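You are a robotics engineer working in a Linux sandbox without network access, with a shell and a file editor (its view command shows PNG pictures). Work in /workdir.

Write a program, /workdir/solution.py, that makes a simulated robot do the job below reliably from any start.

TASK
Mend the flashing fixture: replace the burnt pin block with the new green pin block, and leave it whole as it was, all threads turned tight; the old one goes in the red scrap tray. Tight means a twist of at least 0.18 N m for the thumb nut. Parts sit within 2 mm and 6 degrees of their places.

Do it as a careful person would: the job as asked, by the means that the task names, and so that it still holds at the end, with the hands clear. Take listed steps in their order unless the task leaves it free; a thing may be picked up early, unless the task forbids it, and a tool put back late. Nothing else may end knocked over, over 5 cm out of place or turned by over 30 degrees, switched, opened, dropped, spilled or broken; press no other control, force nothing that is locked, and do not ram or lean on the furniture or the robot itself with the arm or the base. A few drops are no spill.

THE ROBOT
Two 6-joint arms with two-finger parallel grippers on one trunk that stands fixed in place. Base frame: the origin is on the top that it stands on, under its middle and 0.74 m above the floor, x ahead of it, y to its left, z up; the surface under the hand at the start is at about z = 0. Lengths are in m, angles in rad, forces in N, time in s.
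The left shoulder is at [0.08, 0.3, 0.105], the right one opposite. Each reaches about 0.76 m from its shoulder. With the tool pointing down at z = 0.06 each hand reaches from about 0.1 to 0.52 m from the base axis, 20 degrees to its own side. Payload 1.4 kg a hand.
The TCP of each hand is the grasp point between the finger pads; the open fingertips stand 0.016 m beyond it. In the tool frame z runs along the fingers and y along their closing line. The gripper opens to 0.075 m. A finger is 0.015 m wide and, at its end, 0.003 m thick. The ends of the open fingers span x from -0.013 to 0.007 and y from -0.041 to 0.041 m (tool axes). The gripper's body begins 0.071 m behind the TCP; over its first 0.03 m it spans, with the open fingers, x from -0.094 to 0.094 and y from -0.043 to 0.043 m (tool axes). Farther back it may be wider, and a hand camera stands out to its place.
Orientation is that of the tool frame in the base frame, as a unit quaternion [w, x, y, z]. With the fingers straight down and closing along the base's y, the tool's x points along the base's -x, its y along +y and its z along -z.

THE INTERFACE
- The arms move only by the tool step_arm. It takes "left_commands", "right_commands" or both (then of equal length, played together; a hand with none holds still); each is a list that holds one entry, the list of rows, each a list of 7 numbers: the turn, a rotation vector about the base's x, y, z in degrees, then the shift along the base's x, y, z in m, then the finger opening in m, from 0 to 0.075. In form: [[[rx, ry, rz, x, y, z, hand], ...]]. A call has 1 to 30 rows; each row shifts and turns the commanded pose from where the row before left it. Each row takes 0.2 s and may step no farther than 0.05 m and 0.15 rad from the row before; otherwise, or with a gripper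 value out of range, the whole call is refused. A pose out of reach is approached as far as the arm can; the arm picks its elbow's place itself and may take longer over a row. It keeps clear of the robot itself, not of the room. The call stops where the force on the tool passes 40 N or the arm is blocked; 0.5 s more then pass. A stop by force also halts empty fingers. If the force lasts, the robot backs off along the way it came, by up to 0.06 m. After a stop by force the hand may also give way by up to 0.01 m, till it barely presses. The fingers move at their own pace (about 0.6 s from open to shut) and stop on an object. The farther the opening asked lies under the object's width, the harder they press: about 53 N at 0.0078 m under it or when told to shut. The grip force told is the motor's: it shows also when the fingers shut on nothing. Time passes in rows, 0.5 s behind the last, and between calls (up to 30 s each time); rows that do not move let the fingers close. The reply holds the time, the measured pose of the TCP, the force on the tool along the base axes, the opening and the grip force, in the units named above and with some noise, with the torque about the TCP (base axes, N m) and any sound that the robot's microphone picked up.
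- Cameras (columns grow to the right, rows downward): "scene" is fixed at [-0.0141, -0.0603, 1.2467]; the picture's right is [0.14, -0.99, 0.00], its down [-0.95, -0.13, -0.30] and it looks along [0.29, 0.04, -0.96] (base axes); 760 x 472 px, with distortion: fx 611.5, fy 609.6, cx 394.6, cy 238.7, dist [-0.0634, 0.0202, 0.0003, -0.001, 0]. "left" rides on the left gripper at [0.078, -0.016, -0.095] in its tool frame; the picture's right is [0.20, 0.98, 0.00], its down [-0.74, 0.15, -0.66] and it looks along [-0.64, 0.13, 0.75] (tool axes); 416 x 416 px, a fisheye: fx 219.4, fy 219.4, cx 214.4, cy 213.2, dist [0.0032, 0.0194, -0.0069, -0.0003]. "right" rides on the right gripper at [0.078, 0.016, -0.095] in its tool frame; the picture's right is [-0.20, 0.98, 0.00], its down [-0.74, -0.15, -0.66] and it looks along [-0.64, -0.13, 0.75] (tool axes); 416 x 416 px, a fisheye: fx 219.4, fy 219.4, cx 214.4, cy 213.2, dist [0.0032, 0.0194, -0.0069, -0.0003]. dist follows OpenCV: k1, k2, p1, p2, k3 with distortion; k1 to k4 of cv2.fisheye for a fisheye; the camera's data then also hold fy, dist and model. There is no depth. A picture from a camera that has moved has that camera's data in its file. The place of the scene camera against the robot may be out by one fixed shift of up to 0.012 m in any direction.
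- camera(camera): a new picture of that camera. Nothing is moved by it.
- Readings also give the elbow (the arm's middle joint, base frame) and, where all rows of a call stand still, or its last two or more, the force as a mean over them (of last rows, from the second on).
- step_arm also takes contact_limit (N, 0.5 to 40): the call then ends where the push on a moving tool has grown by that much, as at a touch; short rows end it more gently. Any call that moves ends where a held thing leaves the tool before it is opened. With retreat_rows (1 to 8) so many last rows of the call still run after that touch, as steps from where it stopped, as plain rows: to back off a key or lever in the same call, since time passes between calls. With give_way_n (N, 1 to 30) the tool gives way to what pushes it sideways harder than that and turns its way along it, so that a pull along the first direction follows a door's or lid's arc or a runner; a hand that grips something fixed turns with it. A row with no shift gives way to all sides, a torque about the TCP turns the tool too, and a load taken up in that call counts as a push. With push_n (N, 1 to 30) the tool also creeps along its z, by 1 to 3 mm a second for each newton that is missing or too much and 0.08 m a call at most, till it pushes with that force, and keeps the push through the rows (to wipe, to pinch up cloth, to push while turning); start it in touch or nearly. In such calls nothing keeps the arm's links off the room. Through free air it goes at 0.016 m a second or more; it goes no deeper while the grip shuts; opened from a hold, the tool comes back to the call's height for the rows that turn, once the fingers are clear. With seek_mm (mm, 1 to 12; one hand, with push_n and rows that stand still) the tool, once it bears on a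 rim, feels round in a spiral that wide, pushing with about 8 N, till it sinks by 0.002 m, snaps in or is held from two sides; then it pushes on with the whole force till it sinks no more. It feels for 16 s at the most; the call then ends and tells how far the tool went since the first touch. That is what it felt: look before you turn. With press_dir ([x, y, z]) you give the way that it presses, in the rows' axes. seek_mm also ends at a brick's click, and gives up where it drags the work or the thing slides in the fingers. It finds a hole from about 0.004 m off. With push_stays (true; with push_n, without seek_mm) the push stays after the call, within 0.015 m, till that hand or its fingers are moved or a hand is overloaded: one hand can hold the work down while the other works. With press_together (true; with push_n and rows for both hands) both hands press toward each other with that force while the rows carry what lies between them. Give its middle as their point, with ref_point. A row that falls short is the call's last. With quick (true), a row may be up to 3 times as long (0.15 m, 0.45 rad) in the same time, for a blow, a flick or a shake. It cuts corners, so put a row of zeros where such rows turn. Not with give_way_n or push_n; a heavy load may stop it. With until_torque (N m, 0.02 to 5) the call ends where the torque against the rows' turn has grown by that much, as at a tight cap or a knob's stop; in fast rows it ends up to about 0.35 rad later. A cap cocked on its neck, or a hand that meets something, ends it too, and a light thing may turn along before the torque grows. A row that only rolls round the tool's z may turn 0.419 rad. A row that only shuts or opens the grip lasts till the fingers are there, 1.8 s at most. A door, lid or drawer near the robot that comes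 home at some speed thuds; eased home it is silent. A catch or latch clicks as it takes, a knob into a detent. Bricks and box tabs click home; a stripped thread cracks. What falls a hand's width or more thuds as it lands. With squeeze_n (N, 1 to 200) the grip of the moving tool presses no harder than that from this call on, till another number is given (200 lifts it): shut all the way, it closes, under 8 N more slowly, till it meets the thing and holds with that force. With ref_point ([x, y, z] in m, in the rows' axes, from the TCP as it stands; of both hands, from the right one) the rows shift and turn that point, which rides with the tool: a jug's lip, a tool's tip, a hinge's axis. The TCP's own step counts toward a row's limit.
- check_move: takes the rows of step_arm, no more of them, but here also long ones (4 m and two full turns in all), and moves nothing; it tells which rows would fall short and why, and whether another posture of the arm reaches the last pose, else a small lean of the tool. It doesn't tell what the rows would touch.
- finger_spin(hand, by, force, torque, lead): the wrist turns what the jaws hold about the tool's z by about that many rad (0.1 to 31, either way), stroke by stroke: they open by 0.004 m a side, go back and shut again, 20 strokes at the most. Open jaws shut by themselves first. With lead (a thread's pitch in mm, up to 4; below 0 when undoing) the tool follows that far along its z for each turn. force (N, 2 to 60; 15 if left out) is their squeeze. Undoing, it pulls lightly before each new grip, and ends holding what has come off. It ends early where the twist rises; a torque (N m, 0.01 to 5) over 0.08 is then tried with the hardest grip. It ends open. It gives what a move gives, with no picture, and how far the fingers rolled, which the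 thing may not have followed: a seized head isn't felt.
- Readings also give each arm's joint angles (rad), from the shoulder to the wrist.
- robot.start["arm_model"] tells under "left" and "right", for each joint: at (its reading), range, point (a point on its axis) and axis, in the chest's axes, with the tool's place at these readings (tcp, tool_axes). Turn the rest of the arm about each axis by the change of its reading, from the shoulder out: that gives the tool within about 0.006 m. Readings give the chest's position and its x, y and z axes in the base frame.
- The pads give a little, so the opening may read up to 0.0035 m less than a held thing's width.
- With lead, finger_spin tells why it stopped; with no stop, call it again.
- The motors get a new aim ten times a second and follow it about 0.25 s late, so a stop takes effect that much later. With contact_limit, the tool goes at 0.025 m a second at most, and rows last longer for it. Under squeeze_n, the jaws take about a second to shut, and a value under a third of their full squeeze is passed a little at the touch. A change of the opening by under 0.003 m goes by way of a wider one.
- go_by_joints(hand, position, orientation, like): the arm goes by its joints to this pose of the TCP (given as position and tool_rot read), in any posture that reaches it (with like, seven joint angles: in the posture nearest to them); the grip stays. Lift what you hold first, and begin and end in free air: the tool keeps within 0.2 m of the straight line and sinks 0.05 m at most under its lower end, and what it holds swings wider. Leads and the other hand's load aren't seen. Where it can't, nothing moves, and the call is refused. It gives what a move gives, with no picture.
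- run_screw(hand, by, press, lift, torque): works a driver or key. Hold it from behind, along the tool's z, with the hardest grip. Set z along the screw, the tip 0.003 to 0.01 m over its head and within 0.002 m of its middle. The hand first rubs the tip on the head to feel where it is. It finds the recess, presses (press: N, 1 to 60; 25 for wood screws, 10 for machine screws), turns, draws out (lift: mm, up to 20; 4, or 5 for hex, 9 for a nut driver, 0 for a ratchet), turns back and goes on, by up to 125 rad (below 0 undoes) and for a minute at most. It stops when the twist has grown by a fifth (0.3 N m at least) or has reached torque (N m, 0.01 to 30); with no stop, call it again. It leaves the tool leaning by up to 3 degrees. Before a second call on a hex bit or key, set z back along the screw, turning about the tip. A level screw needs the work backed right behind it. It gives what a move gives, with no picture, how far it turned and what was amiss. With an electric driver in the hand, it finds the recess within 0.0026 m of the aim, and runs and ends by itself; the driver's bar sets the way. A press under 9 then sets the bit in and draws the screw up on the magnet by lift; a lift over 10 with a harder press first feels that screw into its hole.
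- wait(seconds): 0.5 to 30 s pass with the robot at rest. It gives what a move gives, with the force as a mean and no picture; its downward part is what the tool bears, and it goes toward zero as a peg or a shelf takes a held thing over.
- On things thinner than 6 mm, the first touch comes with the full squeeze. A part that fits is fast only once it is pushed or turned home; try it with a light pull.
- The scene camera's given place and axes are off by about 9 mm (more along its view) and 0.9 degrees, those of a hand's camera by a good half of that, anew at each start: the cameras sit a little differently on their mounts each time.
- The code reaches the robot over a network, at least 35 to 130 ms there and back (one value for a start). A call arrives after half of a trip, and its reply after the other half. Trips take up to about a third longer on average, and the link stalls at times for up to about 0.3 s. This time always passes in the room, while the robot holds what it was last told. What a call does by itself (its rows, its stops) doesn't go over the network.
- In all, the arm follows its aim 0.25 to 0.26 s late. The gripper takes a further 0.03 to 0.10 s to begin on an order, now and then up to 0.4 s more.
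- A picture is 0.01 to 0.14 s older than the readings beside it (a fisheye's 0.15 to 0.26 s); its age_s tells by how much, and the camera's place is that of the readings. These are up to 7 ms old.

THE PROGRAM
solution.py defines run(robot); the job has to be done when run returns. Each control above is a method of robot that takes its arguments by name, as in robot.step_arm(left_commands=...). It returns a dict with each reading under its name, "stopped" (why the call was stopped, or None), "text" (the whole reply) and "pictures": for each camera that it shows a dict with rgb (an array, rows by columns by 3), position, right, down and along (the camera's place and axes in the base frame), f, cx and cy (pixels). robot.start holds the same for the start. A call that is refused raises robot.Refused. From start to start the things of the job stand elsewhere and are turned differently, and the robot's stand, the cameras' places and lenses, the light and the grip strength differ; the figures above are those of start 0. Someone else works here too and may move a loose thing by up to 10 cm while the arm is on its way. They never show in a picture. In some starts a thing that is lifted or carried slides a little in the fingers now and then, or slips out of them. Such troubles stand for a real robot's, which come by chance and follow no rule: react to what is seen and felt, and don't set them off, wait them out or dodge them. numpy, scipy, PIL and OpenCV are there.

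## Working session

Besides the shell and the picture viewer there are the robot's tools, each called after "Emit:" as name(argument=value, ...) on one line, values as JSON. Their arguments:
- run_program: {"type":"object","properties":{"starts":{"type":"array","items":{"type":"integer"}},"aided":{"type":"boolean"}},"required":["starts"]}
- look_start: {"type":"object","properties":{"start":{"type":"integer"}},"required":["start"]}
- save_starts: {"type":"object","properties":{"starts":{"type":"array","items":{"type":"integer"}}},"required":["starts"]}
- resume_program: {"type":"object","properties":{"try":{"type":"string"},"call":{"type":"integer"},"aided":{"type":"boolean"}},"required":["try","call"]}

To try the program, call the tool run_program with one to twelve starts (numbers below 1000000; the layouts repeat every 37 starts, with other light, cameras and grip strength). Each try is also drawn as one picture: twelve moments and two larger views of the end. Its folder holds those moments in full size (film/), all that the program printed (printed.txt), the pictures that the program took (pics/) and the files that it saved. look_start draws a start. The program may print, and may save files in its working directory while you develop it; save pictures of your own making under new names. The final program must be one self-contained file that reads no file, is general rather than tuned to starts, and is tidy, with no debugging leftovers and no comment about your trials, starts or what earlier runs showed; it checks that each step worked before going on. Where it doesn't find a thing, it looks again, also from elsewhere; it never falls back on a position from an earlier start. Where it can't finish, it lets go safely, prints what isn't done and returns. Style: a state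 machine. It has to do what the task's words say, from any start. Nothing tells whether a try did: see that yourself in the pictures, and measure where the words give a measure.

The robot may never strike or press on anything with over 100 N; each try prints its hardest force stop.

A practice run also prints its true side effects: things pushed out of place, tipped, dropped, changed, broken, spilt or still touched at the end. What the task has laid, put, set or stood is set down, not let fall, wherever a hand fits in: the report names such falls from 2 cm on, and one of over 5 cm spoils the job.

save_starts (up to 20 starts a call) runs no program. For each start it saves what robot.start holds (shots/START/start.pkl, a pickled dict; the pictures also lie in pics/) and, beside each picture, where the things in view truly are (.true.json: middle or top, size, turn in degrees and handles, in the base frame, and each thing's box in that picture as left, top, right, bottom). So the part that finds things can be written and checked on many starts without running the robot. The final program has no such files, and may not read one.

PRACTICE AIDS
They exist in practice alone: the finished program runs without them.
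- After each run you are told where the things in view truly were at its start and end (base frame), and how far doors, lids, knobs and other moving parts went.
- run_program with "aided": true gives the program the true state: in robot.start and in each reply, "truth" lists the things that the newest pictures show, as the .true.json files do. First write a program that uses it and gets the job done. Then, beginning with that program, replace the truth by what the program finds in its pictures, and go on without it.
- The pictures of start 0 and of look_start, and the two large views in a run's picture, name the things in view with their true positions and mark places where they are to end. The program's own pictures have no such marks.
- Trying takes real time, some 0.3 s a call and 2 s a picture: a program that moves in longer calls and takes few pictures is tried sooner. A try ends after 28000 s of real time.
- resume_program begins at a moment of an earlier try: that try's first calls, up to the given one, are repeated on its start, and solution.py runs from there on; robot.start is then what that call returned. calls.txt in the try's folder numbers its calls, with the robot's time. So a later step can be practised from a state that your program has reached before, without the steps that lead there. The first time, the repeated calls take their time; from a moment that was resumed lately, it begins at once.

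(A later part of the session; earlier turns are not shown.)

```bash
cd /workdir; cat dev/src/d_arm.py
```

```text
# ---------------------------------------------------------------- arms

class Chain:
    """Kinematics of one arm, in the base frame."""

    def __init__(self, start, hand):
        model = start["arm_model"][hand]
        chest = pose(start["chest position"], squared_up(np.array(start["chest axes"]).T))
        used = norm(np.array(model["axis"])) > 0.5
        self.zero, self.limits = np.array(model["at"])[used], np.array(model["range"])[used]
        self.limits[2, 0] = 0.68  # with a straighter elbow the arm no longer follows its commands
        self.points = apply(chest, np.array(model["point"])[used])
        self.axes = unit(np.array(model["axis"])[used] @ chest[:3, :3].T)
        self.tool = chest @ pose(model["tcp"], squared_up(np.array(model["tool_axes"]).T))

    def forward(self, joints):
        """The tool's frame and its Jacobian."""
        frame, axes, points = np.eye(4), [], []
        for point, axis, turn in zip(self.points, self.axes, rot(self.axes * (joints - self.zero)[:, None])):
            axes.append(frame[:3, :3] @ axis)
            points.append(apply(frame, point))
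            frame = frame @ pose(point - turn @ point, turn)
        frame = frame @ self.tool
        return frame, np.vstack([np.cross(axes, frame[:3, 3] - np.array(points)).T, np.array(axes).T])

    def bearing(self, position):
        way = position[:2] - self.points[0, :2]
        return np.arctan2(way[1], way[0])

    def heading(self, tool):
        """The tool's turn about the vertical, counted so that the wrist never has to pass its stop."""
        bearing = self.bearing(tool[:3, 3])
        return bearing + wrap(yaw_of(tool[:3, :3] @ DOWN) - bearing)

    def between(self, start, goal, pace, turn):
        """Tool frames from start to goal, at most pace and turn apart."""
        ends = []
        for frame in (start, goal):
            yaw = self.heading(frame)
            ends.append(np.r_[frame[:3, 3], yaw, rotvec(frame[:3, :3] @ DOWN @ rot_z(-yaw))])
        way = ends[1] - ends[0]
        count = int(np.ceil(max(norm(way[:3]) / pace, (abs(way[3]) + norm(way[4:])) / turn, 1)))
        return [pose(x[:3], rot(x[4:]) @ rot_z(x[3]) @ DOWN) for x in np.linspace(*ends, count + 1)]

    def solve(self, tool):
        """Joint angles for this tool frame, and whether they reach it."""
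        joints, bearing = self.zero.copy(), self.bearing(tool[:3, 3])
        joints[0] = bearing * self.axes[0, 2]
        joints[5] = (self.heading(tool) - bearing) * self.axes[5, 2]
        for _ in range(25):
            frame, jacobian = self.forward(joints)
            error = gap(tool, frame)
            if np.abs(error).max() < 1e-4:
                return joints, True
            step = np.linalg.solve(jacobian.T @ jacobian + 1e-5 * np.eye(6), jacobian.T @ error)
            joints = joints + step * min(1, 0.4 / np.abs(step).max())
        return joints, False

    def slack(self, tool):
        """How far the joints stay from their stops; below zero if out of reach."""
        joints, reached = self.solve(tool)
        return min((joints - self.limits[:, 0]).min(), (self.limits[:, 1] - joints).min()) if reached else -1.0


def tool_at(position, yaw, lean=0.0):
    """A tool frame that points down, turned by yaw and leaning away from its camera by lean."""
    return pose(position, rot_z(yaw) @ rot([0, -lean, 0]) @ DOWN)


class Link:
    """The robot and its newest readings."""

    def __init__(self, robot):
        self.robot, self.reply = robot, robot.start

    def call(self, name, **arguments):
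        try:
            self.reply = getattr(self.robot, name)(**arguments)
        except self.robot.Refused as refusal:
            raise Trouble(f"{name} was refused: {refusal}")
        return self.reply

    def shot(self, camera):
        return self.robot.camera(camera=camera)["pictures"][camera]


class Arm:
    """One arm. It learns from its pictures how far the true tool lies from the readings."""

    # The error is that of six joint offsets, a fixed shift, and a part that changes as it moves.
    WANDER = spread(1.8, 1.8, 1.8, 0.5, 0.5, 0.5)
    PLAY = spread(0.6, 0.6, 0.6, 0.2, 0.2, 0.2)
    SPARE = 0.009  # the least that the fingers open beyond a thing's width

    def __init__(self, link, hand):
        start = link.robot.start
        self.link, self.hand = link, hand
        self.side = 1 if hand == "left" else -1
        self.chain = Chain(start, hand)
        self.home = self.aim = self.last_look = self.reading()
        self.opening = 0.075
        self.load = self.grip = None  # the part in the fingers, and how it was taken
        self.hold = self.first_hold = None  # its frame in the tool's, now and at first
        self.mount = inv(self.reading()) @ Picture(start["pictures"][hand]).told
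        self.state = np.zeros(15)
        self.doubt = np.diag(np.r_[np.array([1, 0.7, 0.7, 2.5, 2.5, 2.5]) * DEG, 0.02, 0.02, 0.003, np.zeros(6)] ** 2)
        self.doubt[9:, 9:] = self.WANDER

    def read(self, name):
        return np.array(self.link.reply[f"{self.hand}_{name}"], float)

    def reading(self):
        return pose(self.read("position"), Rotation.from_quat(np.roll(self.read("tool_rot"), -1)).as_matrix())

    def error_map(self, reading):
        jacobian = self.chain.forward(self.chain.solve(reading)[0])[1]
        return np.hstack([jacobian, np.eye(6)[:, :3], np.eye(6)])

    def kept(self, reading):
        """How much of the error seen in the last picture still holds at this reading."""
        step = gap(reading, self.last_look)
        return np.exp(-norm(step[:3]) / 0.25 - norm(step[3:]) / 2.0)

    def error(self, reading):
        return self.error_map(reading) @ (self.state * np.repeat([1, self.kept(reading)], [9, 6]))

    def tool(self):
        """The best guess of where the tool truly is."""
        reading = self.reading()
        return moved(reading, self.error(reading))

    def reading_for(self, tool):
        reading = tool
        for _ in range(2):
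            reading = moved(tool, -self.error(reading))
        return reading

    def slack(self, tool):
        return self.chain.slack(self.reading_for(tool))

    def reachable(self, tool, margin=1.5 * DEG):
        """The tool frame, leaning outward as little as is needed to reach it; None if out of reach."""
        bearing = self.chain.bearing(tool[:3, 3])
        for lean in np.r_[0:8:1.5, 9:41:3] * DEG:
            leaning = moved(tool, np.array([0, 0, 0, np.sin(bearing), -np.cos(bearing), 0]) * lean)
            if self.slack(leaning) > margin:
                return leaning
        return None

    def clears_body(self, tool):
        """Whether the hand can come down to this frame without meeting the robot itself."""
        goal = raised(self.reading_for(tool), -0.003)
        frames = self.chain.between(self.aim, raised(goal, 0.1), 0.1, 0.4) + [goal]
        rows = self.rows([gap(after, before) for before, after in zip(frames, frames[1:])])
        return "robot's body" not in self.link.robot.check_move(**rows)["text"]

    def path(self, start, goal, turn=0.26):
        """Tool frames that it can reach, along the straight way from start to goal."""
        frames = [self.reachable(frame) for frame in self.chain.between(start, goal, 0.02, turn)]
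        if any(frame is None for frame in frames[1:]):
            raise Trouble(f"the way is out of the {self.hand} arm's reach")
        return [start] + frames[1:]

    # Looking

    def find_mount(self):
        """Measure where the camera sits, from the fingers in its picture; tells whether it could."""
        mount = fit_mount(Picture(self.link.shot(self.hand)), self.mount, float(self.read("opening")))
        if mount is not None:
            self.mount = mount
        return mount is not None

    def look(self):
        """A picture from the hand, with the camera's place as well as it is known."""
        reading, keep = self.reading(), self.kept(self.reading())
        fade = np.repeat([1, keep], [9, 6])
        self.state, self.doubt = self.state * fade, self.doubt * np.outer(fade, fade)
        self.doubt[9:, 9:] += (1 - keep ** 2) * self.WANDER + self.PLAY
        self.last_look = reading
        picture = Picture(self.link.shot(self.hand))
        picture.mask_hand(self.mount, float(self.read("opening")))
        picture.camera = self.tool() @ self.mount
        return picture

    def tool_doubt(self):
        errors = self.error_map(self.reading())
        return errors @ self.doubt @ errors.T

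    def take_bearings(self, picture, parts, others=(), least=0.55):
        """Correct the tool's place by parts whose places are known."""
        tool, prior = self.tool(), self.tool_doubt()

        def place(step):
            return inv(moved(tool, step) @ self.mount)

        def guess():
            reach, middle = np.clip(3.5 * np.sqrt(prior[0, 0] + prior[1, 1]), 0.008, 0.05), parts[0][1]
            _, seen = search(picture, middle, [(shape, inv(middle) @ at) for shape, at in parts], reach,
                             np.array([-3, 0, 3]) * DEG, others)
            return gap(middle @ inv(seen) @ tool, tool)

        fit = best_fit(picture, place, prior, parts, others, guess)
        fit.good = fit.quality >= least and fit.count >= 30
        if fit.good:
            gain = self.doubt @ self.error_map(self.reading()).T @ np.linalg.inv(prior)
            self.state = self.state + gain @ fit.step
            self.doubt = self.doubt - gain @ (prior - fit.covariance) @ gain.T
            picture.camera = self.tool() @ self.mount
        return fit

    def find_hold(self, picture):
        """Measure how the load sits in the fingers; tells whether it could."""
        def place(step):
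            return inv(self.mount) @ moved(self.first_hold, step)

        prior, parts = spread(2, 0.4, 2, 0.5, 2.5, self.load.twist), [(self.load.shape, np.eye(4))]
        last = gap(self.hold, self.first_hold)
        fit = Fit(picture, place, prior, parts, step=last, reaches=(4, 3, 2, 2))
        if fit.quality < 0.8:
            slides = [np.array([x, 0, z, 0, pivot * DEG, 0]) for x in (-0.004, 0, 0.004)
                      for z in (0, 0.004) for pivot in (-8, 0, 8)]
            other = max((Fit(picture, place, 4 * prior, parts, step=last + slide) for slide in slides),
                        key=lambda f: f.quality)
            if other.quality > fit.quality + 0.1:
                fit = other
        if fit.quality >= 0.6:
            self.hold = moved(self.first_hold, fit.step)
        return fit.quality >= 0.6

    def carried(self):
        """The load as a list of (shape, frame)."""
        return [(self.load.shape, self.tool() @ self.hold)] if self.load else []

    def present_grip(self):
        return self.grip._replace(tool=inv(self.hold))

    # Moving

    def call(self, name, **arguments):
        reply = self.link.call(name, **arguments)
        if self.load and self.read("opening") < self.grip.width - 0.006:
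            self.load.frame, self.load, self.aim = self.tool() @ self.hold, None, self.reading()
            raise Trouble("it slipped out of the fingers")
        return reply

    def rows(self, steps):
        return {f"{self.hand}_commands": [[[*map(float, step[3:] / DEG), *map(float, step[:3]), float(self.opening)]
                                           for step in steps]]}

    def play(self, steps, **options):
        """Run rows, given as steps; returns why they ended early, or None."""
        for first in range(0, len(steps), 30):
            reply = self.call("step_arm", **self.rows(steps[first:first + 30]), **options)
            if reply["stopped"] or "out of reach" in reply["text"]:
                self.aim = self.reading()
                return reply["stopped"] or "out of reach"
            for step in steps[first:first + 30]:
                self.aim = moved(self.aim, step)
        return None

    def steps(self, readings, pace):
        frames = [frame for a, b in zip([self.aim] + readings, readings)
                  for frame in self.chain.between(a, b, pace, min(0.13, 8 * pace))[1:]]
        return [gap(after, before) for before, after in zip([self.aim] + frames, frames)]

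    def try_move(self, *tools, pace=0.025, **options):
        """Go through these true tool frames; returns why it ended early, or None."""
        return self.play(self.steps([self.reading_for(tool) for tool in tools], pace) + [np.zeros(6)], **options)

    def move(self, *tools, **options):
        why = self.try_move(*tools, **options)
        if why:
            raise Trouble(f"the {self.hand} arm did not get through: {why}")

    def roll(self, start, end, **options):
        """Wait for the fingers to get to their opening, then turn briskly on the spot."""
        readings = [self.reading_for(frame) for frame in self.path(start, end, 0.35)[1:]]
        steps = [gap(after, before) for before, after in zip([self.aim] + readings, readings)]
        why = self.play([np.zeros(6), *steps, np.zeros(6)], quick=True, **options)
        if why:
            raise Trouble(f"the {self.hand} wrist did not get round: {why}")

    def trim(self):
        """Count the next move from where the tool has come to rest, so that its sag is made up for."""
        self.aim = self.reading()

    def settle(self, tool, within=0.0007):
        """Work the tool onto this frame against the joints' friction.

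        It always arrives from above: only then does it keep its line when it goes on down.
        """
        goal = self.reading_for(tool)
        if norm(gap(goal, self.aim)[:3]) > 0.003:
            self.move(tool, pace=0.004)
        for gain in (1, 0.6, 0.6, 0.6):
            error = gap(goal, self.reading())
            if norm(error[:3] * [1, 1, 0.6]) < within and norm(error[3:5]) < DEG and abs(error[5]) < 0.5 * DEG:
                break
            if norm(error[:3]) > 0.012:
                raise Trouble(f"the {self.hand} hand is held off its place")
            self.aim = moved(goal, -gain * error)
            self.move(*self.path(tool, raised(tool, 0.007))[1:], tool, pace=0.003)
        self.aim = goal

    def lower(self, tool, expected, most=13):
        """Go down towards this frame till the tool bears on something; tells whether it does.

        Friction can pass for a touch, so one above the expected height must take a push of most.
        """
        limit, goal = 4, self.reading_for(tool)
        for _ in range(12):
            before = self.tool()[2, 3]
            why = self.try_move(tool, pace=0.002, contact_limit=limit)
            if why == "out of reach":
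                raise Trouble(f"the {self.hand} arm cannot reach down there")
            if not why:
                return False
            self.aim = raised(goal, self.aim[2, 3] - goal[2, 3])
            if before - self.tool()[2, 3] < 0.0007:
                if before < expected or limit >= most:
                    break
                limit += 3
        return True

    def jiggle(self, tool):
        """Ease off and come down again, swaying about this frame's line so that the load finds its opening."""
        start, frames = raised(tool, self.tool()[2, 3] + 0.003 - tool[2, 3]), []
        for k in range(28):
            sway, way = 0.0022 * np.sin(k * np.pi / 3), 0.26 * k
            frames.append(moved(start, np.array([sway * np.cos(way), sway * np.sin(way), -0.0002 * k,
                                                 0, 0, np.sin(0.7 * k) * DEG])))
        self.move(*frames, raised(start, -0.0056))

    def draw(self, tool):
        """Pull the load up to this frame; tells whether it came."""
        for _ in range(6):
            before = self.tool()[2, 3]
            why = self.try_move(*self.path(self.tool(), tool)[1:], pace=0.004, contact_limit=14)
            if not why or self.tool()[2, 3] - before < 0.001:
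                break
        return tool[2, 3] - self.tool()[2, 3] < 0.008

    def sink_to(self, z):
        """The tool frame straight under the present one, at this height."""
        tool = self.tool()
        return raised(tool, z - tool[2, 3])

    def open(self, opening):
        self.load, self.opening = None, min(opening, 0.075)
        self.play([np.zeros(6)] * 3)

    def loosen(self):
        """Work the fingers: that frees the joints, and the hand sinks to where it will be when they shut."""
        for change in (-0.008, 0.008):
            self.open(self.opening + change)

    def shut(self, squeeze):
        """Shut the fingers; returns the opening at which they stop."""
        self.opening = 0.0
        self.play([np.zeros(6)] * 6, squeeze_n=squeeze)
        return float(self.read("opening"))

    def take(self, part, grip, hold):
        self.load, self.grip, self.hold, self.first_hold = part, grip, hold, hold

    def release(self):
        """Take the push off the load, and let go of it."""
        self.play([np.r_[0.0012 * UP, 0, 0, 0]])
        self.open(self.grip.width + self.SPARE)
```

```bash
cd /workdir; cat dev/src/e_bench.py dev/src/f_plan.py
```

```text
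# ---------------------------------------------------------------- the bench

UPRIGHT, ON_SIDE, OVERTURNED = range(3)


class Thing:
    """Something on the bench, and its frame as last seen."""

    def __init__(self, name, shape, period):
        self.name, self.frame, self.seated, self.lie = name, None, False, UPRIGHT
        self.misses = []  # places where a close look did not find it
        self.reshape(shape, period)

    def reshape(self, shape, period):
        self.shape, self.points = shape, shape_points(shape)
        self.period = period * DEG  # the turn after which it looks the same; 0 if it is round
        self.size = np.ptp(self.points, axis=0)
        self.top = self.points[:, 2].max()


# A way to take a part: the tool's frame in the part's, the width there and the opening to come down with.
# Grips that differ only in their lean are of one kind. A makeshift serves only to move it to a free spot.
Grip = namedtuple("Grip", "tool width opening kind makeshift")
Kind = namedtuple("Kind", "place turn")


def grips(places, width, opening, turns, leans=(0,), makeshift=False):
    """Grips with the fingertips at each of the places, and the tool turned and leaning by these degrees."""
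    return [Grip(tool_at(place + UP * FINGER_NEAR * abs(np.sin(lean * DEG)), turn * DEG, lean * DEG)
                 @ pose(-UP * FINGER_REACH), width, opening, Kind(place, turn), makeshift)
            for place in places for turn in turns for lean in leans]


class Part(Thing):
    """A piece of the fixture.

    seat is its foot in the fixture's frame, entry the foot's height where it first meets the fixture,
    twist the degrees by which it may sit askew between the fingers.
    """

    def __init__(self, name, shape, period, seat, entry, ways, squeeze=40, twist=0.5):
        super().__init__(name, shape, period)
        self.seat, self.entry, self.grips, self.squeeze, self.twist = pose(seat), entry, ways, squeeze, twist
        self.spot = None  # a place on the mat that is kept free for it
        self.tight = True  # only a nut can be loose


class Nut(Part):
    """A thumb nut. Its seat is where the thread begins; screwed home, its foot is at HOME."""

    HOME, PITCH, WIDTH = 0.059, 0.001, 0.0256

    # The upright nut's frame within that of each way to lie.
    LIES = [np.eye(4), pose((-0.009, 0, WIDTH / 2), rot([0, np.pi / 2, 0])), pose(UP * 0.014, rot([0, np.pi, 0]))]

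    def __init__(self, name, y):
        super().__init__(name, NUT, 0, (0, y, 0.065), STUD_TOP, [])
        self.lay(UPRIGHT)

    def lay(self, lie):
        """Take it to lie this way. If it has tumbled, the grips that lean serve to tip it."""
        self.lie, width = lie, (self.WIDTH, 0.046)
        self.reshape([Turned(solid, self.LIES[lie]) for solid in NUT + [NUT_COLLAR] * (lie == ON_SIDE)],
                     360 * (lie == ON_SIDE))
        if lie == UPRIGHT:
            self.grips = grips([(0, 0, 0.006)], *width, range(0, 360, 30))
        elif lie == ON_SIDE:
            self.grips = (grips([(0, 0, 0.007)], *width, [0], [-37])
                          + grips([(0, 0, 0.008)], *width, (0, 180), makeshift=True))
        else:
            self.grips = (grips([(0, 0, 0.002)], *width, range(0, 360, 90), [-35])
                          + grips([(0, 0, 0.003)], *width, range(0, 360, 30), makeshift=True))

    def tip(self, grip):
        """Take it to lie a quarter turn nearer upright; returns its new frame within the old."""
        change = flat_pose(0, 0, 0, grip.kind.turn * DEG) @ self.LIES[self.lie] @ inv(self.LIES[self.lie - 1])
        self.lay(self.lie - 1)
        return change


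class Bench:
    """What lies where. The fixture as the scene camera sees it anchors all frames."""

    LABEL = np.array([[x, y, 0.015] for x in (-0.0175, -0.0165) for y in np.linspace(-0.0155, -0.0095, 7)])
    TRAY_FLOOR = 0.004
    LEVELS = (0, 0.018, 0.033, 0.04, 0.059)  # the mat and the tops of base, block, plate and bridge
    # How a thing may lie on the mat, in its seat, and elsewhere on the fixture.
    LEVEL, FLAT, TILTED = spread(6, 6, 1.5, 1, 1, 15), spread(2, 2, 0.2, 0.3, 0.3, 15), spread(4, 4, 3, 4, 4, 15)

    def __init__(self):
        block = (90, (0, 0, 0.018), 0.022, grips([(0, 0, 0.0095)], 0.042, 0.062, (0, 90, 180, 270), (0, -10, 10, -20, 20)))
        self.old = Part("burnt pin block", OLD_BLOCK, *block)
        self.new = Part("green pin block", NEW_BLOCK, *block)
        self.plate = Part("nest plate", PLATE, 180, (0, 0, 0.034), STUD_TOP,
                          grips([(0, 0, 0.0008)], 0.05, 0.07, (90, 270), (0, -6, 6))
                          + grips([(x, 0, 0.0008) for x in (-0.021, 0.021)], 0.008, 0.024, (90, 270), makeshift=True))
        self.board = Part("reference board", BOARD, 360, (0, 0, 0.037), 0.04,
                          grips([(-0.003, 0, 0.0037)], 0.023, 0.05, (90, 270), (0, -4, 4)), squeeze=20, twist=3)
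        self.bridge = Part("red bridge", BRIDGE, 180, (0, 0, 0.04), STUD_TOP,
                           grips([(0, 0, 0.008)], 0.022, 0.042, (90, 270), (0, -8, 8))
                           + grips([(0, y, 0.008) for y in (-0.05, 0.05)], 0.022, 0.034, (90, 270), makeshift=True))
        self.nuts = [Nut("left thumb nut", STUD_Y), Nut("right thumb nut", -STUD_Y)]
        self.base, self.tray = Thing("base", BASE, 180), Thing("scrap tray", TRAY, 90)
        self.stack = [self.plate, self.board, self.bridge, *self.nuts]  # over the pin block, from the bottom up
        self.scrapped = self.label_read = False
        self.bare = np.zeros(BENCH_CELLS.shape[:2], bool)

    def seat_of(self, part):
        return self.base.frame @ part.seat

    def goals(self, part):
        """The frames that the part may end in; none while it lies tumbled."""
        if part.lie != UPRIGHT:
            return []
        frame = raised(self.tray.frame, self.TRAY_FLOOR) if part is self.old else self.seat_of(part)
        turns = range(0, 360, 30) if part is self.old or part in self.nuts else [0]
        return [frame @ flat_pose(0, 0, 0, turn * DEG) for turn in turns]

    def due(self):
        """The parts that still need work, in order: down to the burnt block, then up again."""
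        if self.old.seated or self.at_seat(self.old, self.old.frame):
            return [part for part in self.stack[::-1] if self.on_fixture(part.frame)] + [self.old]
        return [self.old] * (not self.scrapped) + [part for part in (self.new, *self.stack)
                                                   if not (part.seated and part.tight)]

    def things(self, *but):
        """All that is known to lie about, as (shape, frame)."""
        return [(thing.shape, thing.frame) for thing in (self.base, self.old, self.new, self.tray, *self.stack)
                if thing.frame is not None and thing not in but]

    def landmarks(self):
        return [self.base] + [part for part in (self.plate, self.bridge) if part.seated]

    def on_fixture(self, frame):
        return (np.abs(apply(inv(self.base.frame), frame[:3, 3])[:2]) < BASE[0].hi[:2]).all()

    def at_seat(self, part, frame):
        """Whether the part, at this frame, lies in its seat or very near it."""
        return norm(gap(frame, self.seat_of(part))[:3]) < 0.008

    def headroom(self, part, frame):
        """How far the part has to be lifted from this frame to come clear."""
        return max(0.012, (part.entry + 0.004 - frame[2, 3]) * self.on_fixture(frame))

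    # Finding things in pictures

    def find_fixture(self, picture):
        """Place the assembled fixture; tells whether it was found."""
        places = {part: flat_pose(*part.seat[:2, 3], Nut.HOME if part in self.nuts else part.seat[2, 3])
                  for part in (self.old, *self.stack)}
        parts = [(BASE, np.eye(4))] + [(part.shape, places[part]) for part in (self.plate, self.bridge, *self.nuts)]
        found = [search(picture, flat_pose(*middle[:2]), parts, 0.024, np.arange(-9, 10, 3) * DEG, grain=0.003)
                 for middle in blobs(picture, "red", 0.055, 8e-4, 6e-3)]
        score, frame = max(found, key=lambda x: x[0], default=(0, None))
        if score < 0.45:
            return False
        fit = Fit(picture, lambda step: inv(picture.camera) @ moved(frame, step),
                  spread(5, 5, 0.01, 0.01, 0.01, 3), parts, reaches=(3, 2, 2))
        self.base.frame = levelled(moved(frame, fit.step), 0)
        for part, place in places.items():
            part.frame, part.seated = self.base.frame @ place, True
        return True

    def fit(self, picture, thing, frame, prior):
        """How well the picture shows the thing near this frame, from 0 to 1, and its frame there."""
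        parts, others = [(thing.shape, np.eye(4))], self.things(thing) + picture.carried

        def guess():
            yaws = np.arange(-9, 10, 3) * DEG if thing.period else [0]
            return gap(search(picture, frame, parts, 0.012, yaws, others)[1], frame)

        fit = best_fit(picture, lambda step: inv(picture.camera) @ moved(frame, step), prior, parts,
                       [(shape, inv(frame) @ at) for shape, at in others], guess)
        return fit.quality * (fit.count >= 20), moved(frame, fit.step)

    def discover(self, picture, thing, level=0.0):
        """Where the thing seems to lie, on the mat or on this level of the fixture; or None."""
        parts, others = [(thing.shape, np.eye(4))], self.things(thing) + picture.carried
        mark = thing.shape[0]
        area = np.prod(np.ptp(mark.samples[0], axis=0)[:2])
        grain = 0.002 if area < 0.0015 else 0.003
        yaws = np.arange(-thing.period / 2, thing.period / 2 + 1e-6, 3.2 * grain / norm(thing.size[:2]))
        last = 0.0 if thing.frame is None else yaw_of(thing.frame)
        farthest = self.base.frame[0, 3] + (0.14 if thing is self.plate else 0.19)  # the wood behind is tan too
        frames = [flat_pose(*middle[:2], level, last)
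                  for middle in blobs(picture, mark.hue, level + 0.7 * thing.top, 0.2 * area, 3 * area, others)]
        found = [search(picture, frame, parts, 0.012 + 0.12 * thing.size.max(), yaws, others, grain)
                 for frame in frames
                 if (self.on_fixture(frame) if level else frame[0, 3] < farthest)]

        def credible(frame):
            eye, points = picture.camera[:3, 3], apply(frame, thing.points)
            shown = picture.sees(picture.where(points)) & ~hidden(eye, points + unit(eye - points) * 0.003, others)
            return (shown.mean() > 0.6 and norm(frame[:3, 3] - eye) < 1.7 * eye[2]
                    and (thing is self.tray or clearance(points.mean(0)[None], others) > 0.003)
                    and all(norm(miss[:2] - frame[:2, 3]) > 0.015 for miss in thing.misses))

        return next((frame for score, frame in sorted(found, key=lambda x: -x[0]) if score > 0.45 and credible(frame)),
                    None)

    def best_place(self, picture, thing):
        """How well and where a loose thing shows: about where it was, or else anywhere."""
        def best_of(frames):
            return max((self.fit(picture, thing, frame, self.TILTED if frame[2, 3] > 0.01 or thing.lie else self.LEVEL)
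                        for frame in frames if frame is not None), key=lambda x: x[0], default=(0, None))

        quality, frame = best_of(self.resting(thing))
        if isinstance(thing, Part) and quality and norm(gap(frame, self.seat_of(thing))[:2]) < 0.006:
            flat, seated = self.fit(picture, thing, levelled(frame, thing.seat[2, 3]), self.FLAT)
            if flat > min(quality - 0.1, 0.75):
                quality, frame = flat, seated
        if quality < 0.85:
            levels = self.LEVELS if thing.frame is not None and thing.frame[2, 3] > 0.01 else [0]
            better, elsewhere = best_of(self.discover(picture, thing, level) for level in levels)
            if better > max(quality + 0.1, 0.68):
                quality, frame = better, elsewhere
                self.label_read &= thing is not self.new
        return quality, frame

    def locate(self, picture, thing):
        """Update where and how a loose thing lies; tells whether it shows."""
        quality, frame = self.best_place(picture, thing)
        if thing in self.nuts and quality < 0.75:
            lie = thing.lie
            thing.lay(UPRIGHT if lie == ON_SIDE else ON_SIDE)
            better, other = self.best_place(picture, thing)
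            if better > max(quality + 0.15, 0.7):
                quality, frame = better, other
            else:
                thing.lay(lie)
        if quality < 0.6:
            return False
        thing.frame = frame if frame[2, 3] > 0.01 else levelled(frame, self.floor(thing, frame))
        if thing is self.new and not self.label_read and norm(picture.camera[:3, 3] - frame[:3, 3]) < 0.22:
            self.read_label(picture)
        if thing is self.old:
            self.scrapped = thing.frame[2, 3] == self.TRAY_FLOOR
        return True

    def floor(self, thing, frame):
        """The height of the tray's floor if the thing lies over it, else that of the mat."""
        if thing is self.tray or self.tray.frame is None:
            return 0.0
        return self.TRAY_FLOOR * (np.abs(apply(inv(self.tray.frame), frame[:3, 3])[:2]) < 0.04).all()

    def resting(self, thing):
        """Frames in which the thing may have come to rest from where it last was."""
        frame = thing.frame
        if frame is None:
            return []
        if thing is self.tray or not self.on_fixture(frame):
            return [levelled(frame, self.floor(thing, frame))]
        seat = levelled(frame, thing.seat[2, 3])
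        if norm(gap(seat, self.seat_of(thing))[:2]) > 0.006:
            return [frame]
        return [seat, frame] + [levelled(frame, STUD_SHOULDER)] * (thing is self.plate)

    def shows_seated(self, pictures, part):
        """Whether the pictures agree that the part lies in its seat; one that stands high seems to shift."""
        fits = [self.fit(picture, part, self.seat_of(part), self.FLAT) for picture in pictures]
        offs = np.array([gap(frame, self.seat_of(part)) for _, frame in fits])
        off = offs.mean(0)
        return (all(picture.oriented and quality > 0.6 for picture, (quality, _) in zip(pictures, fits))
                and norm(np.ptp(offs[:, :2], axis=0)) < 0.0016
                and norm(off[:2]) < 0.002 and (abs(off[5]) < 4 * DEG or not part.period))

    def read_label(self, picture):
        """Turn the green block's frame so that its label lies where the seated block's belongs."""
        frames = [self.new.frame @ flat_pose(0, 0, 0, k * np.pi / 2) for k in range(4)]
        pixels = picture.where(np.array([apply(turned, self.LABEL) for turned in frames]))
        colours = sample(picture.image, pixels).mean(1)
        whiteness = np.where(picture.sees(pixels).all(1), colours[:, 0] / (colours[:, 1] + 0.05), np.nan)
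        shown = np.sort(whiteness[~np.isnan(whiteness)])
        if len(shown) >= 3 and shown[-1] > shown[-2] + 0.12:
            self.new.frame, self.label_read = frames[np.nanargmax(whiteness)], True

    # Room on the mat

    def note_mat(self, picture):
        seen, bare = bare_cells(picture, self.things())
        self.bare[seen] = bare[seen]

    def note_strays(self, picture):
        """Mark where something has come to lie on the mat."""
        self.bare &= ~coloured_cells(picture, self.things() + picture.carried)

    def room(self, part):
        """For each cell, how far it lies from all that is in the part's way."""
        taken = self.things(part) + [(other.shape, other.spot) for other in self.stack
                                     if other.spot is not None and other is not part]
        free = cv2.morphologyEx(self.bare.astype(np.uint8), cv2.MORPH_CLOSE, np.ones((2, 2)))
        for shape, frame in taken:
            corners = (apply(frame, shape_points(shape)) - BENCH_CELLS[0, 0])[:, 1::-1] / CELL
            cv2.fillConvexPoly(free, cv2.convexHull(np.round(corners).astype(np.int32)), 0)
        free[BENCH_CELLS[..., 0] < 0.1] = 0
        return cv2.distanceTransform(free, cv2.DIST_L2, 5) * CELL

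    @staticmethod
    def room_at(room, points, places, yaw):
        """The least room round these points of a part at each of the places."""
        points = places[:, None] + apply(flat_pose(0, 0, 0, yaw), points)
        return sample(room, (points - BENCH_CELLS[0, 0])[..., 1::-1] / CELL).min(1)

    def is_free(self, part, spot):
        return self.room_at(self.room(part), part.points, spot[None, :3, 3], yaw_of(spot))[0] > 0.01

    def free_spots(self, part, grip):
        """Frames on bare mat with room for the part and for the hand in this grip, the handiest first."""
        hand = apply(grip.tool, hand_points(grip.opening))
        points = np.vstack([part.points[::3], hand[(hand[:, 2] < 0.012) & (norm(hand[:, :2]) > 0.07)]])
        middle, room, places = self.base.frame[:3, 3], self.room(part), BENCH_CELLS[::7, ::7].reshape(-1, 3)
        places = places[norm(places - middle) < 0.27]
        spots = []
        for turn in np.arange(-180, 180, 30) * DEG:
            yaw = yaw_of(self.base.frame) + turn
            margin = self.room_at(room, points, places, yaw)
            cost = (norm(places - middle) + 8 * np.maximum(0.026 - margin, 0) + 0.015 * abs(turn)
                    + 0.5 * np.maximum(places[:, 0] - middle[0], 0))
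            spots += [(cost[k], *places[k, :2], yaw) for k in np.flatnonzero(margin > 0.014)]
        return [flat_pose(x, y, 0, yaw) for _, x, y, yaw in sorted(spots)]

    def overreach(self, points):
        """How far the points go behind the mat, where the card leans, or towards the robot's own frame."""
        behind = points[:, 0] - self.base.frame[0, 3] - 0.13 - 0.7 * points[:, 2]
        return max(0.0, behind.max(), 0.065 - points[:, 0].min(), 0.088 - norm(points[:, None, :2] - POSTS).min())


# ---------------------------------------------------------------- planning

Hold = namedtuple("Hold", "effort arm grip")


class Planner:
    """Chooses arms, grips, parking spots and routes."""

    def __init__(self, bench, arms):
        self.bench, self.arms = bench, arms
        self.failures = Counter()  # by part, arm and kind of grip, where the part now lies
        self.bad_spots = []  # where a part could not be put down

    def effort(self, arm, grip, part, frame):
        """How awkward it is to hold the part like this at that frame; infinite if it cannot be done."""
        bench, tool, seated = self.bench, frame @ grip.tool, self.bench.at_seat(part, frame)
        across = -arm.side * tool[1, 3]  # towards the other arm
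        if across > 0.11 or (seated and grip.makeshift):
            return np.inf
        slack = arm.slack(raised(tool, bench.headroom(part, frame)))
        if slack < -2 * DEG or arm.slack(tool) < DEG:
            return np.inf
        points = apply(tool, hand_points(grip.opening))
        room = 0.012 if seated else min(clearance(points, bench.things(part)), 0.012)
        if room < 0.002:
            return np.inf
        lean = 0 if grip.makeshift or part.lie != UPRIGHT else tilt_of(tool[:3, :3] @ DOWN)
        stretch = norm(tool[:2, 3] - arm.chain.points[0, :2])  # far out the arm is soft
        return (np.exp(1 - slack / (4 * DEG)) + lean / (15 * DEG) + 0.012 / room - 1
                + 100 * bench.overreach(points) + 20 * max(across - 0.07, 0) + 25 * max(stretch - 0.4, 0))

    def holds(self, part, frames):
        """Each arm and grip with its least effort over these frames; without frames any proper grip will do."""
        return [Hold(min((self.effort(arm, grip, part, frame) for frame in frames),
                         default=np.inf if grip.makeshift else 0), arm, grip)
                for arm in self.arms for grip in part.grips]

    @staticmethod
    def easiest(holds):
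        return sorted((hold for hold in holds if hold.effort < np.inf), key=lambda hold: hold.effort)

    def choose_hold(self, part, to_goal):
        """How to take the part: with a grip that also serves at its goal if there is one."""
        here = self.holds(part, [part.frame])
        there = self.holds(part, self.bench.goals(part)) if to_goal else here
        relay = 3 + min(b.effort for b in there)
        whole = [a._replace(effort=a.effort + (relay if a.grip.makeshift else min(b.effort, relay))
                            + 2.5 * self.failures[part, a.arm, a.grip.kind]) for a, b in zip(here, there)]
        for hold in self.easiest(whole):
            if hold.arm.clears_body(part.frame @ hold.grip.tool):
                return hold
        raise Trouble(f"no hand can take the {part.name} to where it has to go")

    def choose_goal(self, arm, grip, part):
        """The goal frame for the part in this grip, or None if it had better be taken afresh."""
        goals = self.bench.goals(part)
        efforts = [self.effort(arm, grip, part, goal) for goal in goals]
        least = min(efforts, default=np.inf)
        if least < 4 or least < 4 + min(hold.effort for hold in self.holds(part, goals)):
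            return goals[np.argmin(efforts)]
        return None

    def choose_spot(self, arm, grip, part):
        """A free spot where this grip can put the part down, and from which it can be taken on."""
        onward = self.easiest(self.holds(part, self.bench.goals(part)))[:6]
        kept = [part.spot] if part.spot is not None and self.bench.is_free(part, part.spot) else []
        best = (np.inf, None)
        for spot in (kept + self.bench.free_spots(part, grip))[:1500]:
            effort = self.effort(arm, grip, part, spot)
            if effort < best[0] and all(norm(gap(spot, bad)[:2]) > 0.025 for bad in self.bad_spots):
                effort += min((hold.effort - onward[0].effort + self.effort(hold.arm, hold.grip, part, spot)
                               for hold in onward), default=np.inf)
                best = min(best, (effort, spot), key=lambda x: x[0])
            if best[0] < 1.5:
                break
        if best[1] is None:
            raise Trouble(f"there is no room to put the {part.name} down")
        return best[1]

    def spinner(self, nut):
        """The arm that best reaches the nut through a whole stroke."""
        place = (self.bench.seat_of(nut) @ nut.grips[0].tool)[:3, 3]
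        return max(self.arms, key=lambda arm: arm.slack(tool_at(place, arm.chain.bearing(place))))

    def route(self, arm, goal):
        """Tool frames from where the arm is to the goal: up, across as low as is clear, and down."""
        start, others = arm.tool(), self.bench.things()
        points = hand_points(max(arm.opening, float(arm.read("opening"))))
        if arm.load:
            points = np.vstack([points, apply(arm.hold, arm.load.points)])
        for height in np.arange(max(start[2, 3], goal[2, 3]), 0.2, 0.008):
            over = [raised(frame, height - frame[2, 3]) for frame in (start, goal)]
            across = arm.path(*over)
            swept = np.vstack([apply(frame, points) for frame in across])
            if swept[:, 2].min() > 0.033 and clearance(swept[swept[:, 2] < 0.1], others) > 0.014:
                return arm.path(start, over[0])[1:] + across[1:] + arm.path(over[1], goal)[1:]
        raise Trouble(f"the {arm.hand} arm has no clear way")
```

```bash
cd /workdir; sed -n 1,260p dev/src/g_job.py
```

```text
# ---------------------------------------------------------------- the job

class Job:
    """The state machine. Each state does one step, checks it and returns the next state."""

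    # Places to look from: x and y from the fixture, the height and the turn. y and turn are the left arm's.
    VIEWS = [(-0.06, 0.11, 0.125, -30), (0.02, 0.05, 0.125, 0), (0.0, 0.03, 0.12, -80)]
    MORE_VIEWS = [(0.04, 0.18, 0.14, 0), (-0.1, 0.2, 0.14, -30), (-0.1, 0.02, 0.14, -90), (0.03, 0.26, 0.14, 60)]
    PATIENCE = 10  # troubles with one part before giving up
    REPEATS = 30  # of one state with one part before giving up
    SWING = 100 * DEG  # of the wrist, to either side
    TIGHT = 0.35  # N m as read, the wrist's friction included

    def __init__(self, robot):
        self.link, self.bench = Link(robot), Bench()
        self.arms = [Arm(self.link, "left"), Arm(self.link, "right")]
        self.planner = Planner(self.bench, self.arms)
        self.arm = self.arms[0]  # the one at work; the other waits at home
        self.part = self.grip = None
        self.troubles, self.visits = Counter(), Counter()

    def run(self):
        state = self.begin
        while state:
            state = self.advance(state)

    def advance(self, state):
        self.visits[state.__name__, self.part] += 1
        try:
            following = state()
        except Trouble as trouble:
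            print(f"{state.__name__}, {self.part.name if self.part else 'bench'}: {trouble}")
            self.troubles[self.part] += 1
            if state in (self.pick, self.grasp):
                self.planner.failures[self.part, self.arm, self.grip.kind] += 1
            if state == self.park and self.arm.load and self.part.spot is not None:
                self.planner.bad_spots.append(self.part.spot)
            following = self.recover
        stuck = self.troubles[self.part] >= self.PATIENCE or max(self.visits.values()) >= self.REPEATS
        return self.give_up if stuck and following else following

    # What the states share

    def use(self, arm):
        if arm is not self.arm:
            self.travel(self.arm.home)
            self.arm = arm

    def travel(self, goal):
        self.arm.move(*self.planner.route(self.arm, goal))

    def rise(self, height):
        """Go straight up, gently."""
        tool = self.arm.tool()
        self.arm.move(*self.arm.path(tool, raised(tool, height))[1:], pace=0.008)

    def view(self, arm, x, y, z, turn):
        self.use(arm)
        self.travel(self.bench.base.frame @ tool_at((x, y * arm.side, z), turn * arm.side * DEG))

    def look(self):
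        """A picture from the working hand; it also tells where the hand and its load truly are."""
        arm, marks = self.arm, self.bench.landmarks()
        picture = arm.look()
        if arm.load and not arm.find_hold(picture):
            print(f"the {arm.load.name} does not show clearly in the fingers")
        picture.carried = arm.carried()
        picture.oriented = arm.take_bearings(picture, [(mark.shape, mark.frame) for mark in marks],
                                             self.bench.things(*marks) + picture.carried).good
        picture.carried = arm.carried()
        return picture

    def sight(self, part):
        """Look at a part that the hand is near; tells whether both are placed."""
        picture = self.look()
        if part.seated:
            return picture.oriented
        if not self.bench.locate(picture, part):
            return False
        if not self.bench.on_fixture(part.frame):
            self.arm.take_bearings(picture, [(part.shape, part.frame)], self.bench.things(part))
        return True

    def line_up(self, goal):
        """Bring the tool onto the frame that goal() gives, by looking and correcting."""
        for _ in range(4):
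            self.arm.settle(goal())
            oriented = self.look().oriented
            error = gap(goal(), self.arm.tool())
            if oriented and norm(error[:2]) < 0.0009 and abs(error[2]) < 0.0015 and abs(error[5]) < 0.6 * DEG:
                return
        if not oriented:
            raise Trouble("the fixture does not show")

    def hunt(self, thing):
        """Look for a thing from all round, first with the hand at work."""
        arms = [self.arm] if self.arm.load else sorted(self.arms, key=lambda arm: arm is not self.arm)
        for views in (self.VIEWS, self.MORE_VIEWS):
            for arm in arms:
                for view in views:
                    self.view(arm, *view)
                    if self.bench.locate(self.look(), thing) and (thing is not self.bench.new or self.bench.label_read):
                        return
        raise Trouble(f"the {thing.name} was not found")

    def nut_height(self, nut):
        """Look how high the nut sits on its stud; where it does not show, the height reckoned from its turns."""
        picture = self.look()
        quality, frame = self.bench.fit(picture, nut, nut.frame, spread(0.3, 0.3, 3, 0.5, 0.5, 0.1))
        return frame[2, 3] if quality > 0.6 and picture.oriented else nut.frame[2, 3]

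    def on_nut(self, nut, turn):
        """The tool frame for gripping the nut with the wrist turned by so much."""
        place = nut.frame[:3, 3] + nut.grips[0].tool[:3, 3]
        return tool_at(place, self.arm.chain.bearing(place) + turn)

    def wind_up(self, nut, turn):
        """Bring the open fingers round the nut with the wrist turned by so much."""
        arm, tool = self.arm, self.on_nut(nut, turn)
        arm.opening = nut.grips[0].opening
        if norm(gap(tool, arm.tool())[:3]) > 0.01:
            self.travel(raised(tool, 0.025))
            self.look()
            arm.trim()
            arm.move(*arm.path(arm.tool(), tool)[1:], pace=0.008)
            if not self.look().oriented:
                raise Trouble("the fixture does not show")
        else:
            arm.roll(tool_at(tool[:3, 3], arm.chain.heading(arm.tool())), tool)
        arm.settle(arm.path(arm.tool(), tool)[-1], 0.002)

    def stroke(self, nut, sense, squeeze):
        """Turn the nut by one swing of the wrist, down the thread if sense is 1 and up if it is -1."""
        arm, start = self.arm, self.on_nut(nut, sense * self.SWING)
        self.wind_up(nut, sense * self.SWING)
        nut.frame = raised(nut.frame, -sense * self.SWING / np.pi * nut.PITCH)
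        arm.opening = 0.0
        arm.roll(start, self.on_nut(nut, -sense * self.SWING), squeeze_n=squeeze)
        if abs(arm.read("opening") - nut.WIDTH) > 0.004:
            raise Trouble("the fingers have lost it")

    def feel(self, tool, height):
        """Touch the level that lies this far under the fingertips' place, and go up from there."""
        arm, level = self.arm, raised(tool, -height)
        arm.lower(raised(level, -0.005), level[2, 3] + 0.0025)
        touched = arm.tool()[2, 3]
        if touched > level[2, 3] + 0.006:
            raise Trouble("the hand meets something on the way down")
        if height <= 0.002:
            return arm.move(arm.sink_to(touched + 0.001))
        spare = 0.0019
        for _ in range(4):
            arm.settle(raised(tool, touched - level[2, 3] + spare))
            arm.loosen()
            excess = arm.tool()[2, 3] - touched - height - 0.0013
            if abs(excess) < 0.0009:
                return
            spare -= excess / 2

    def lift(self):
        """Draw the part that the fingers are shut on clear; tells whether it came. If not, they let go."""
        arm, part, grip, tool = self.arm, self.part, self.grip, self.arm.tool()
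        step = gap(inv(tool) @ part.frame, inv(grip.tool)) * [1, 0, 1, 0, 1, 0]
        arm.take(part, grip, moved(inv(grip.tool), step))
        seated, part.seated = part.seated, False
        if not arm.draw(raised(tool, self.bench.headroom(part, part.frame))):
            arm.move(tool, pace=0.008)
            part.seated = seated and part in self.bench.nuts
            arm.open(grip.opening)
            return False
        part.frame, part.misses = None, []
        self.planner.failures.clear()
        self.look()
        if part.lie != UPRIGHT and not grip.makeshift:
            arm.take(part, grip._replace(makeshift=True), arm.hold @ part.tip(grip))
        return True

    def set_down(self, frame):
        """Lower the load onto this frame, which lies just below, and let go."""
        arm, part = self.arm, self.arm.load
        tool = frame @ inv(arm.hold)
        if not arm.lower(raised(tool, -0.01), tool[2, 3] + 0.004):
            raise Trouble("it met nothing to rest on")
        if arm.tool()[2, 3] > tool[2, 3] + 0.007:
            raise Trouble("it met something on the way down")
        part.frame = levelled(arm.tool() @ arm.hold, frame[2, 3])
        arm.release()
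        self.rise(0.04)

    # States

    def begin(self):
        """Find the fixture in the scene camera's picture or, failing that, from the hands."""
        bench, picture = self.bench, Picture(self.link.shot("scene"))
        others = [(arm, y) for y in (0.15, 0.05) for arm in self.arms]
        while not bench.find_fixture(picture):
            if not others:
                raise Trouble("the fixture was not found")
            arm, y = others.pop(0)
            self.use(arm)
            self.travel(tool_at((0.3, y * arm.side, 0.14), 0))
            picture = arm.look()
        for thing in (bench.tray, bench.new):
            thing.frame = bench.discover(picture, thing)
        return self.survey

    def survey(self):
        """Look round with both hands for the tray, the green block and room for the parts."""
        bench = self.bench
        for arm in self.arms:
            mounted = False
            for view in self.VIEWS:
                self.view(arm, *view)
                mounted = mounted or arm.find_mount()
                picture = self.look()
                if picture.oriented:
                    for thing in (bench.tray, bench.new):
                        if thing.frame is None or norm(thing.frame[:2, 3] - picture.camera[:2, 3]) < 0.15:
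                            bench.locate(picture, thing)
                    bench.note_mat(picture)
            if not mounted:
                raise Trouble(f"the {arm.hand} fingers do not show clearly")
        return self.allot

    def allot(self):
        """Keep the handiest room on the mat for the parts that are hardest to place."""
        for thing in (self.bench.tray, self.bench.new):
            if thing.frame is None:
                self.hunt(thing)
        for part in (self.bench.plate, self.bench.bridge, self.bench.board):
            hold = self.planner.choose_hold(part, False)
            part.spot = self.planner.choose_spot(hold.arm, hold.grip, part)
        return self.choose

    def choose(self):
        """Pick the next part to work on, and the arm for it."""
        bench, due = self.bench, self.bench.due()
        if not due:
            return self.inspect
        part = self.part = due[0]
        if part in bench.nuts and part.seated:
            self.use(self.planner.spinner(part))
            return self.screw if bench.scrapped else self.unscrew
        _, arm, self.grip = self.planner.choose_hold(part, bench.scrapped or part is bench.old)
        self.use(arm)
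        return self.pick

    def unscrew(self):
        """Turn the nut till it has climbed to the end of its thread, and lift it off."""
        nut = self.part
        nut.tight = False
        self.stroke(nut, -1, nut.squeeze)
        while nut.frame[2, 3] < nut.seat[2, 3]:
            self.stroke(nut, -1, nut.squeeze)
        nut.frame = self.bench.seat_of(nut)
        self.grip = nut.grips[0]._replace(tool=inv(nut.frame) @ self.on_nut(nut, self.SWING))
        if self.lift():
            return self.deliver
        nut.frame = levelled(nut.frame, min(self.nut_height(nut) + 0.001, nut.seat[2, 3]))
        return self.unscrew
```

```bash
cd /workdir; sed -n 260,480p dev/src/g_job.py
```

```text
        return self.unscrew

    def pick(self):
        """Bring the open fingers down round the part."""
        arm, part, grip, bench = self.arm, self.part, self.grip, self.bench
        planned, lie, nested = part.frame, part.lie, part is bench.board and bench.at_seat(part, part.frame)
        arm.opening = grip.width + arm.SPARE if nested else grip.opening
        self.travel(raised(planned @ grip.tool, 0.045))
        if not self.sight(part):
            part.misses.append(planned[:3, 3])
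            self.planner.failures[part, arm, grip.kind] += 0.4
            return self.find
        if part is bench.new and not bench.label_read:
            return self.find
        change = gap(part.frame, planned)
        if norm(change[:3]) > 0.015 or abs(change[5]) > 10 * DEG or part.lie != lie:
            return self.choose
        # For a low grip the height is felt out: on the board's own disc in the nest, else on the mat.
        tips = grip.kind.place[2]
        ledge = BOARD_DISC if nested else 0.0 if tips < 0.004 and part.frame[2, 3] == 0 else None
        for height in (part.top - tips + 0.006, 0.0 if ledge is None else 0.002):
            arm.move(*arm.path(arm.tool(), raised(part.frame @ grip.tool, height))[1:], pace=0.008)
            if not self.sight(part) or part.lie != lie:
                raise Trouble("it does not show under the hand")
            arm.settle(raised(part.frame @ grip.tool, height))
        if ledge is not None:
            self.feel(part.frame @ grip.tool, tips - ledge)
        return self.grasp

    def grasp(self):
        """Shut the fingers, a little higher if they catch on something wider, and lift the part."""
        arm, part, wide = self.arm, self.part, self.arm.opening
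        for _ in range(3):
            excess = arm.shut(part.squeeze) - self.grip.width
            if -0.004 < excess < 0.002:
                break
            arm.open(wide)
            if excess < 0:
                raise Trouble("the fingers have missed it")
            arm.settle(raised(arm.tool(), 0.0015))
        else:
            raise Trouble("the fingers do not get to its sides")
        if self.lift():
            return self.deliver
        if part in self.bench.nuts and self.bench.at_seat(part, part.frame):
            part.frame, part.seated = self.bench.seat_of(part), True
        raise Trouble("it does not come away")

    def deliver(self):
        """Decide where the load goes."""
        arm, part = self.arm, self.part
        if not self.bench.scrapped and part is not self.bench.old:
            return self.park
        if self.planner.choose_goal(arm, arm.present_grip(), part) is None:
            return self.park
        return self.discard if part is self.bench.old else self.seat

    def park(self):
        """Put the load down on bare mat."""
        arm, part, bench = self.arm, self.part, self.bench
        part.spot = self.planner.choose_spot(arm, arm.present_grip(), part)
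        self.travel(raised(part.spot, 0.035) @ inv(arm.hold))
        bench.note_strays(self.look())
        if not bench.is_free(part, part.spot):
            raise Trouble("the spot is taken")
        arm.move(*arm.path(arm.tool(), raised(part.spot, 0.008) @ inv(arm.hold))[1:], pace=0.008)
        self.set_down(part.spot)
        part.spot = None
        return self.check

    def discard(self):
        """Put the burnt block down in the tray."""
        arm, bench = self.arm, self.bench
        for height in (0.06, 0.035):
            goal = self.planner.choose_goal(arm, arm.present_grip(), bench.old)
            if goal is None:
                return self.park
            self.travel(raised(goal, height) @ inv(arm.hold))
            if not bench.locate(self.look(), bench.tray):
                self.hunt(bench.tray)
                return self.deliver
        goal = flat_pose(*bench.tray.frame[:2, 3], bench.TRAY_FLOOR, yaw_of(goal))
        if norm(gap(goal, arm.tool() @ arm.hold)[:2]) > 0.012:
            raise Trouble("the tray has moved")
        arm.move(*arm.path(arm.tool(), raised(goal, 0.008) @ inv(arm.hold))[1:], pace=0.008)
        self.set_down(goal)
        return self.check

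    def seat(self):
        """Put the load in its place in the fixture, and see that it is all the way down."""
        arm, part, bench = self.arm, self.part, self.bench
        goal = self.planner.choose_goal(arm, arm.present_grip(), part)
        if goal is None:
            return self.park
        over = raised(goal, part.entry + 0.004 - goal[2, 3])
        self.travel(raised(over, 0.012) @ inv(arm.hold))
        self.look()
        self.line_up(lambda: over @ inv(arm.hold))
        for attempt in range(3):
            tool = goal @ inv(arm.hold)
            if attempt:
                arm.jiggle(tool)
            arm.lower(raised(tool, -0.008), tool[2, 3] + 0.002, most=7)
            self.look()
            off = gap(arm.tool() @ arm.hold, goal)
            if norm(off[:2]) > 0.0016 + 0.0003 * self.troubles[part]:
                break
            if part in bench.nuts and off[2] < -0.004:
                part.lay(OVERTURNED)
                arm.take(part, arm.grip._replace(makeshift=True), arm.hold @ pose(UP * 0.004))
                raise Trouble("it finds no thread, so it is upside down")
            if off[2] < 0.002:
                arm.release()
                part.frame = bench.seat_of(part)
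                return self.verify
        raise Trouble(f"it stays {norm(off[:3]):.4f} m from its place")

    def verify(self):
        """See that the part has stayed in its seat; from two sides unless the studs hold it."""
        arm, part = self.arm, self.part
        self.rise(0.03)
        place = np.r_[part.frame[:2, 3], max(arm.tool()[2, 3], 0.1)]
        bearing = arm.chain.bearing(place)
        turn = wrap(arm.chain.heading(arm.tool()) - bearing)
        pictures, needed = [], 1 if part.entry == STUD_TOP else 2
        for swing in (0, 100, 10, 90):
            if swing:
                self.travel(tool_at(place, bearing + turn - np.copysign(swing * DEG, turn)))
            pictures.append(self.look())
            if len(pictures) >= needed and self.bench.shows_seated(pictures[-needed:], part):
                part.seated = True
                return self.choose
        raise Trouble("it does not sit in its place")

    def check(self):
        """See how the part that has left the fingers lies."""
        return self.choose if self.sight(self.part) else self.find

    def screw(self):
        """Run the nut down with a light grip, which slips before it could do harm."""
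        nut = self.part
        while nut.frame[2, 3] > nut.HOME + 0.0003:
            self.stroke(nut, 1, 12)
        return self.tighten

    def tighten(self):
        """Turn the nut in small steps till it takes the torque, and see that it is down."""
        nut, arm = self.part, self.arm
        for _ in range(4):
            self.wind_up(nut, self.SWING)
            nut.frame = levelled(nut.frame, max(self.nut_height(nut) - 0.0005, nut.HOME))
            if nut.frame[2, 3] > nut.HOME + 0.002:
                return self.screw
            if abs(arm.shut(60) - nut.WIDTH) > 0.004:
                raise Trouble("the fingers have missed it")
            turn, step = self.SWING, 6 * DEG
            while turn > -self.SWING:
                turn -= step
                arm.move(arm.reachable(self.on_nut(nut, turn)))
                torque = arm.read("ft_torque")[2]
                if torque > self.TIGHT:
                    arm.open(nut.grips[0].opening)
                    nut.frame, nut.tight = levelled(nut.frame, nut.HOME), True
                    self.rise(0.02)
                    return self.choose
                step = (5 if torque > 0.13 else 16) * DEG
        raise Trouble("it does not come tight")

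    def find(self):
        """Look for a part that is not where it was."""
        self.hunt(self.part)
        return self.choose

    def inspect(self):
        """Look over the finished work."""
        bench = self.bench
        self.part = bench.old
        self.hunt(bench.tray)
        if not bench.locate(self.look(), bench.old):
            self.hunt(bench.old)
        return self.choose if bench.due() else self.finish

    def recover(self):
        """Get clear of the work, and go on from how things stand."""
        arm, part = self.arm, self.part
        if not arm.load:
            arm.open(max(arm.opening, 0.035))
        if arm.tool()[2, 3] < 0.11:
            self.rise(0.025)
        if part is None:
            return self.begin if self.bench.base.frame is None else self.survey
        if arm.load:
            return self.deliver
        return self.choose if part.seated else self.check

    def give_up(self):
        """Put down what is held, draw back and tell what is left to do."""
        arm, bench = self.arm, self.bench
        with suppress(Trouble):
            if arm.load:
                self.park()
        with suppress(Trouble):
            if arm.load:
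                arm.lower(arm.sink_to(FINGER_REACH), arm.tool()[2, 3])
        with suppress(Trouble):
            arm.open(max(arm.opening, 0.035))
            self.travel(arm.home)
        left = [f"the {part.name} is not {'in the tray' if part is bench.old else 'in its place'}"
                for part in (bench.old, bench.new, *bench.stack)
                if not (bench.scrapped if part is bench.old else part.seated)]
        left += [f"the {nut.name} is not tight" for nut in bench.nuts if not nut.tight]
        print("Not done:", "; ".join(left) or "the last check")

    def finish(self):
        """Take the hand clear of the work."""
        self.travel(self.arm.home)
        print("Done: the green pin block is fitted, both nuts are tight and the burnt block is in the tray.")


def run(robot):
    Job(robot).run()
```

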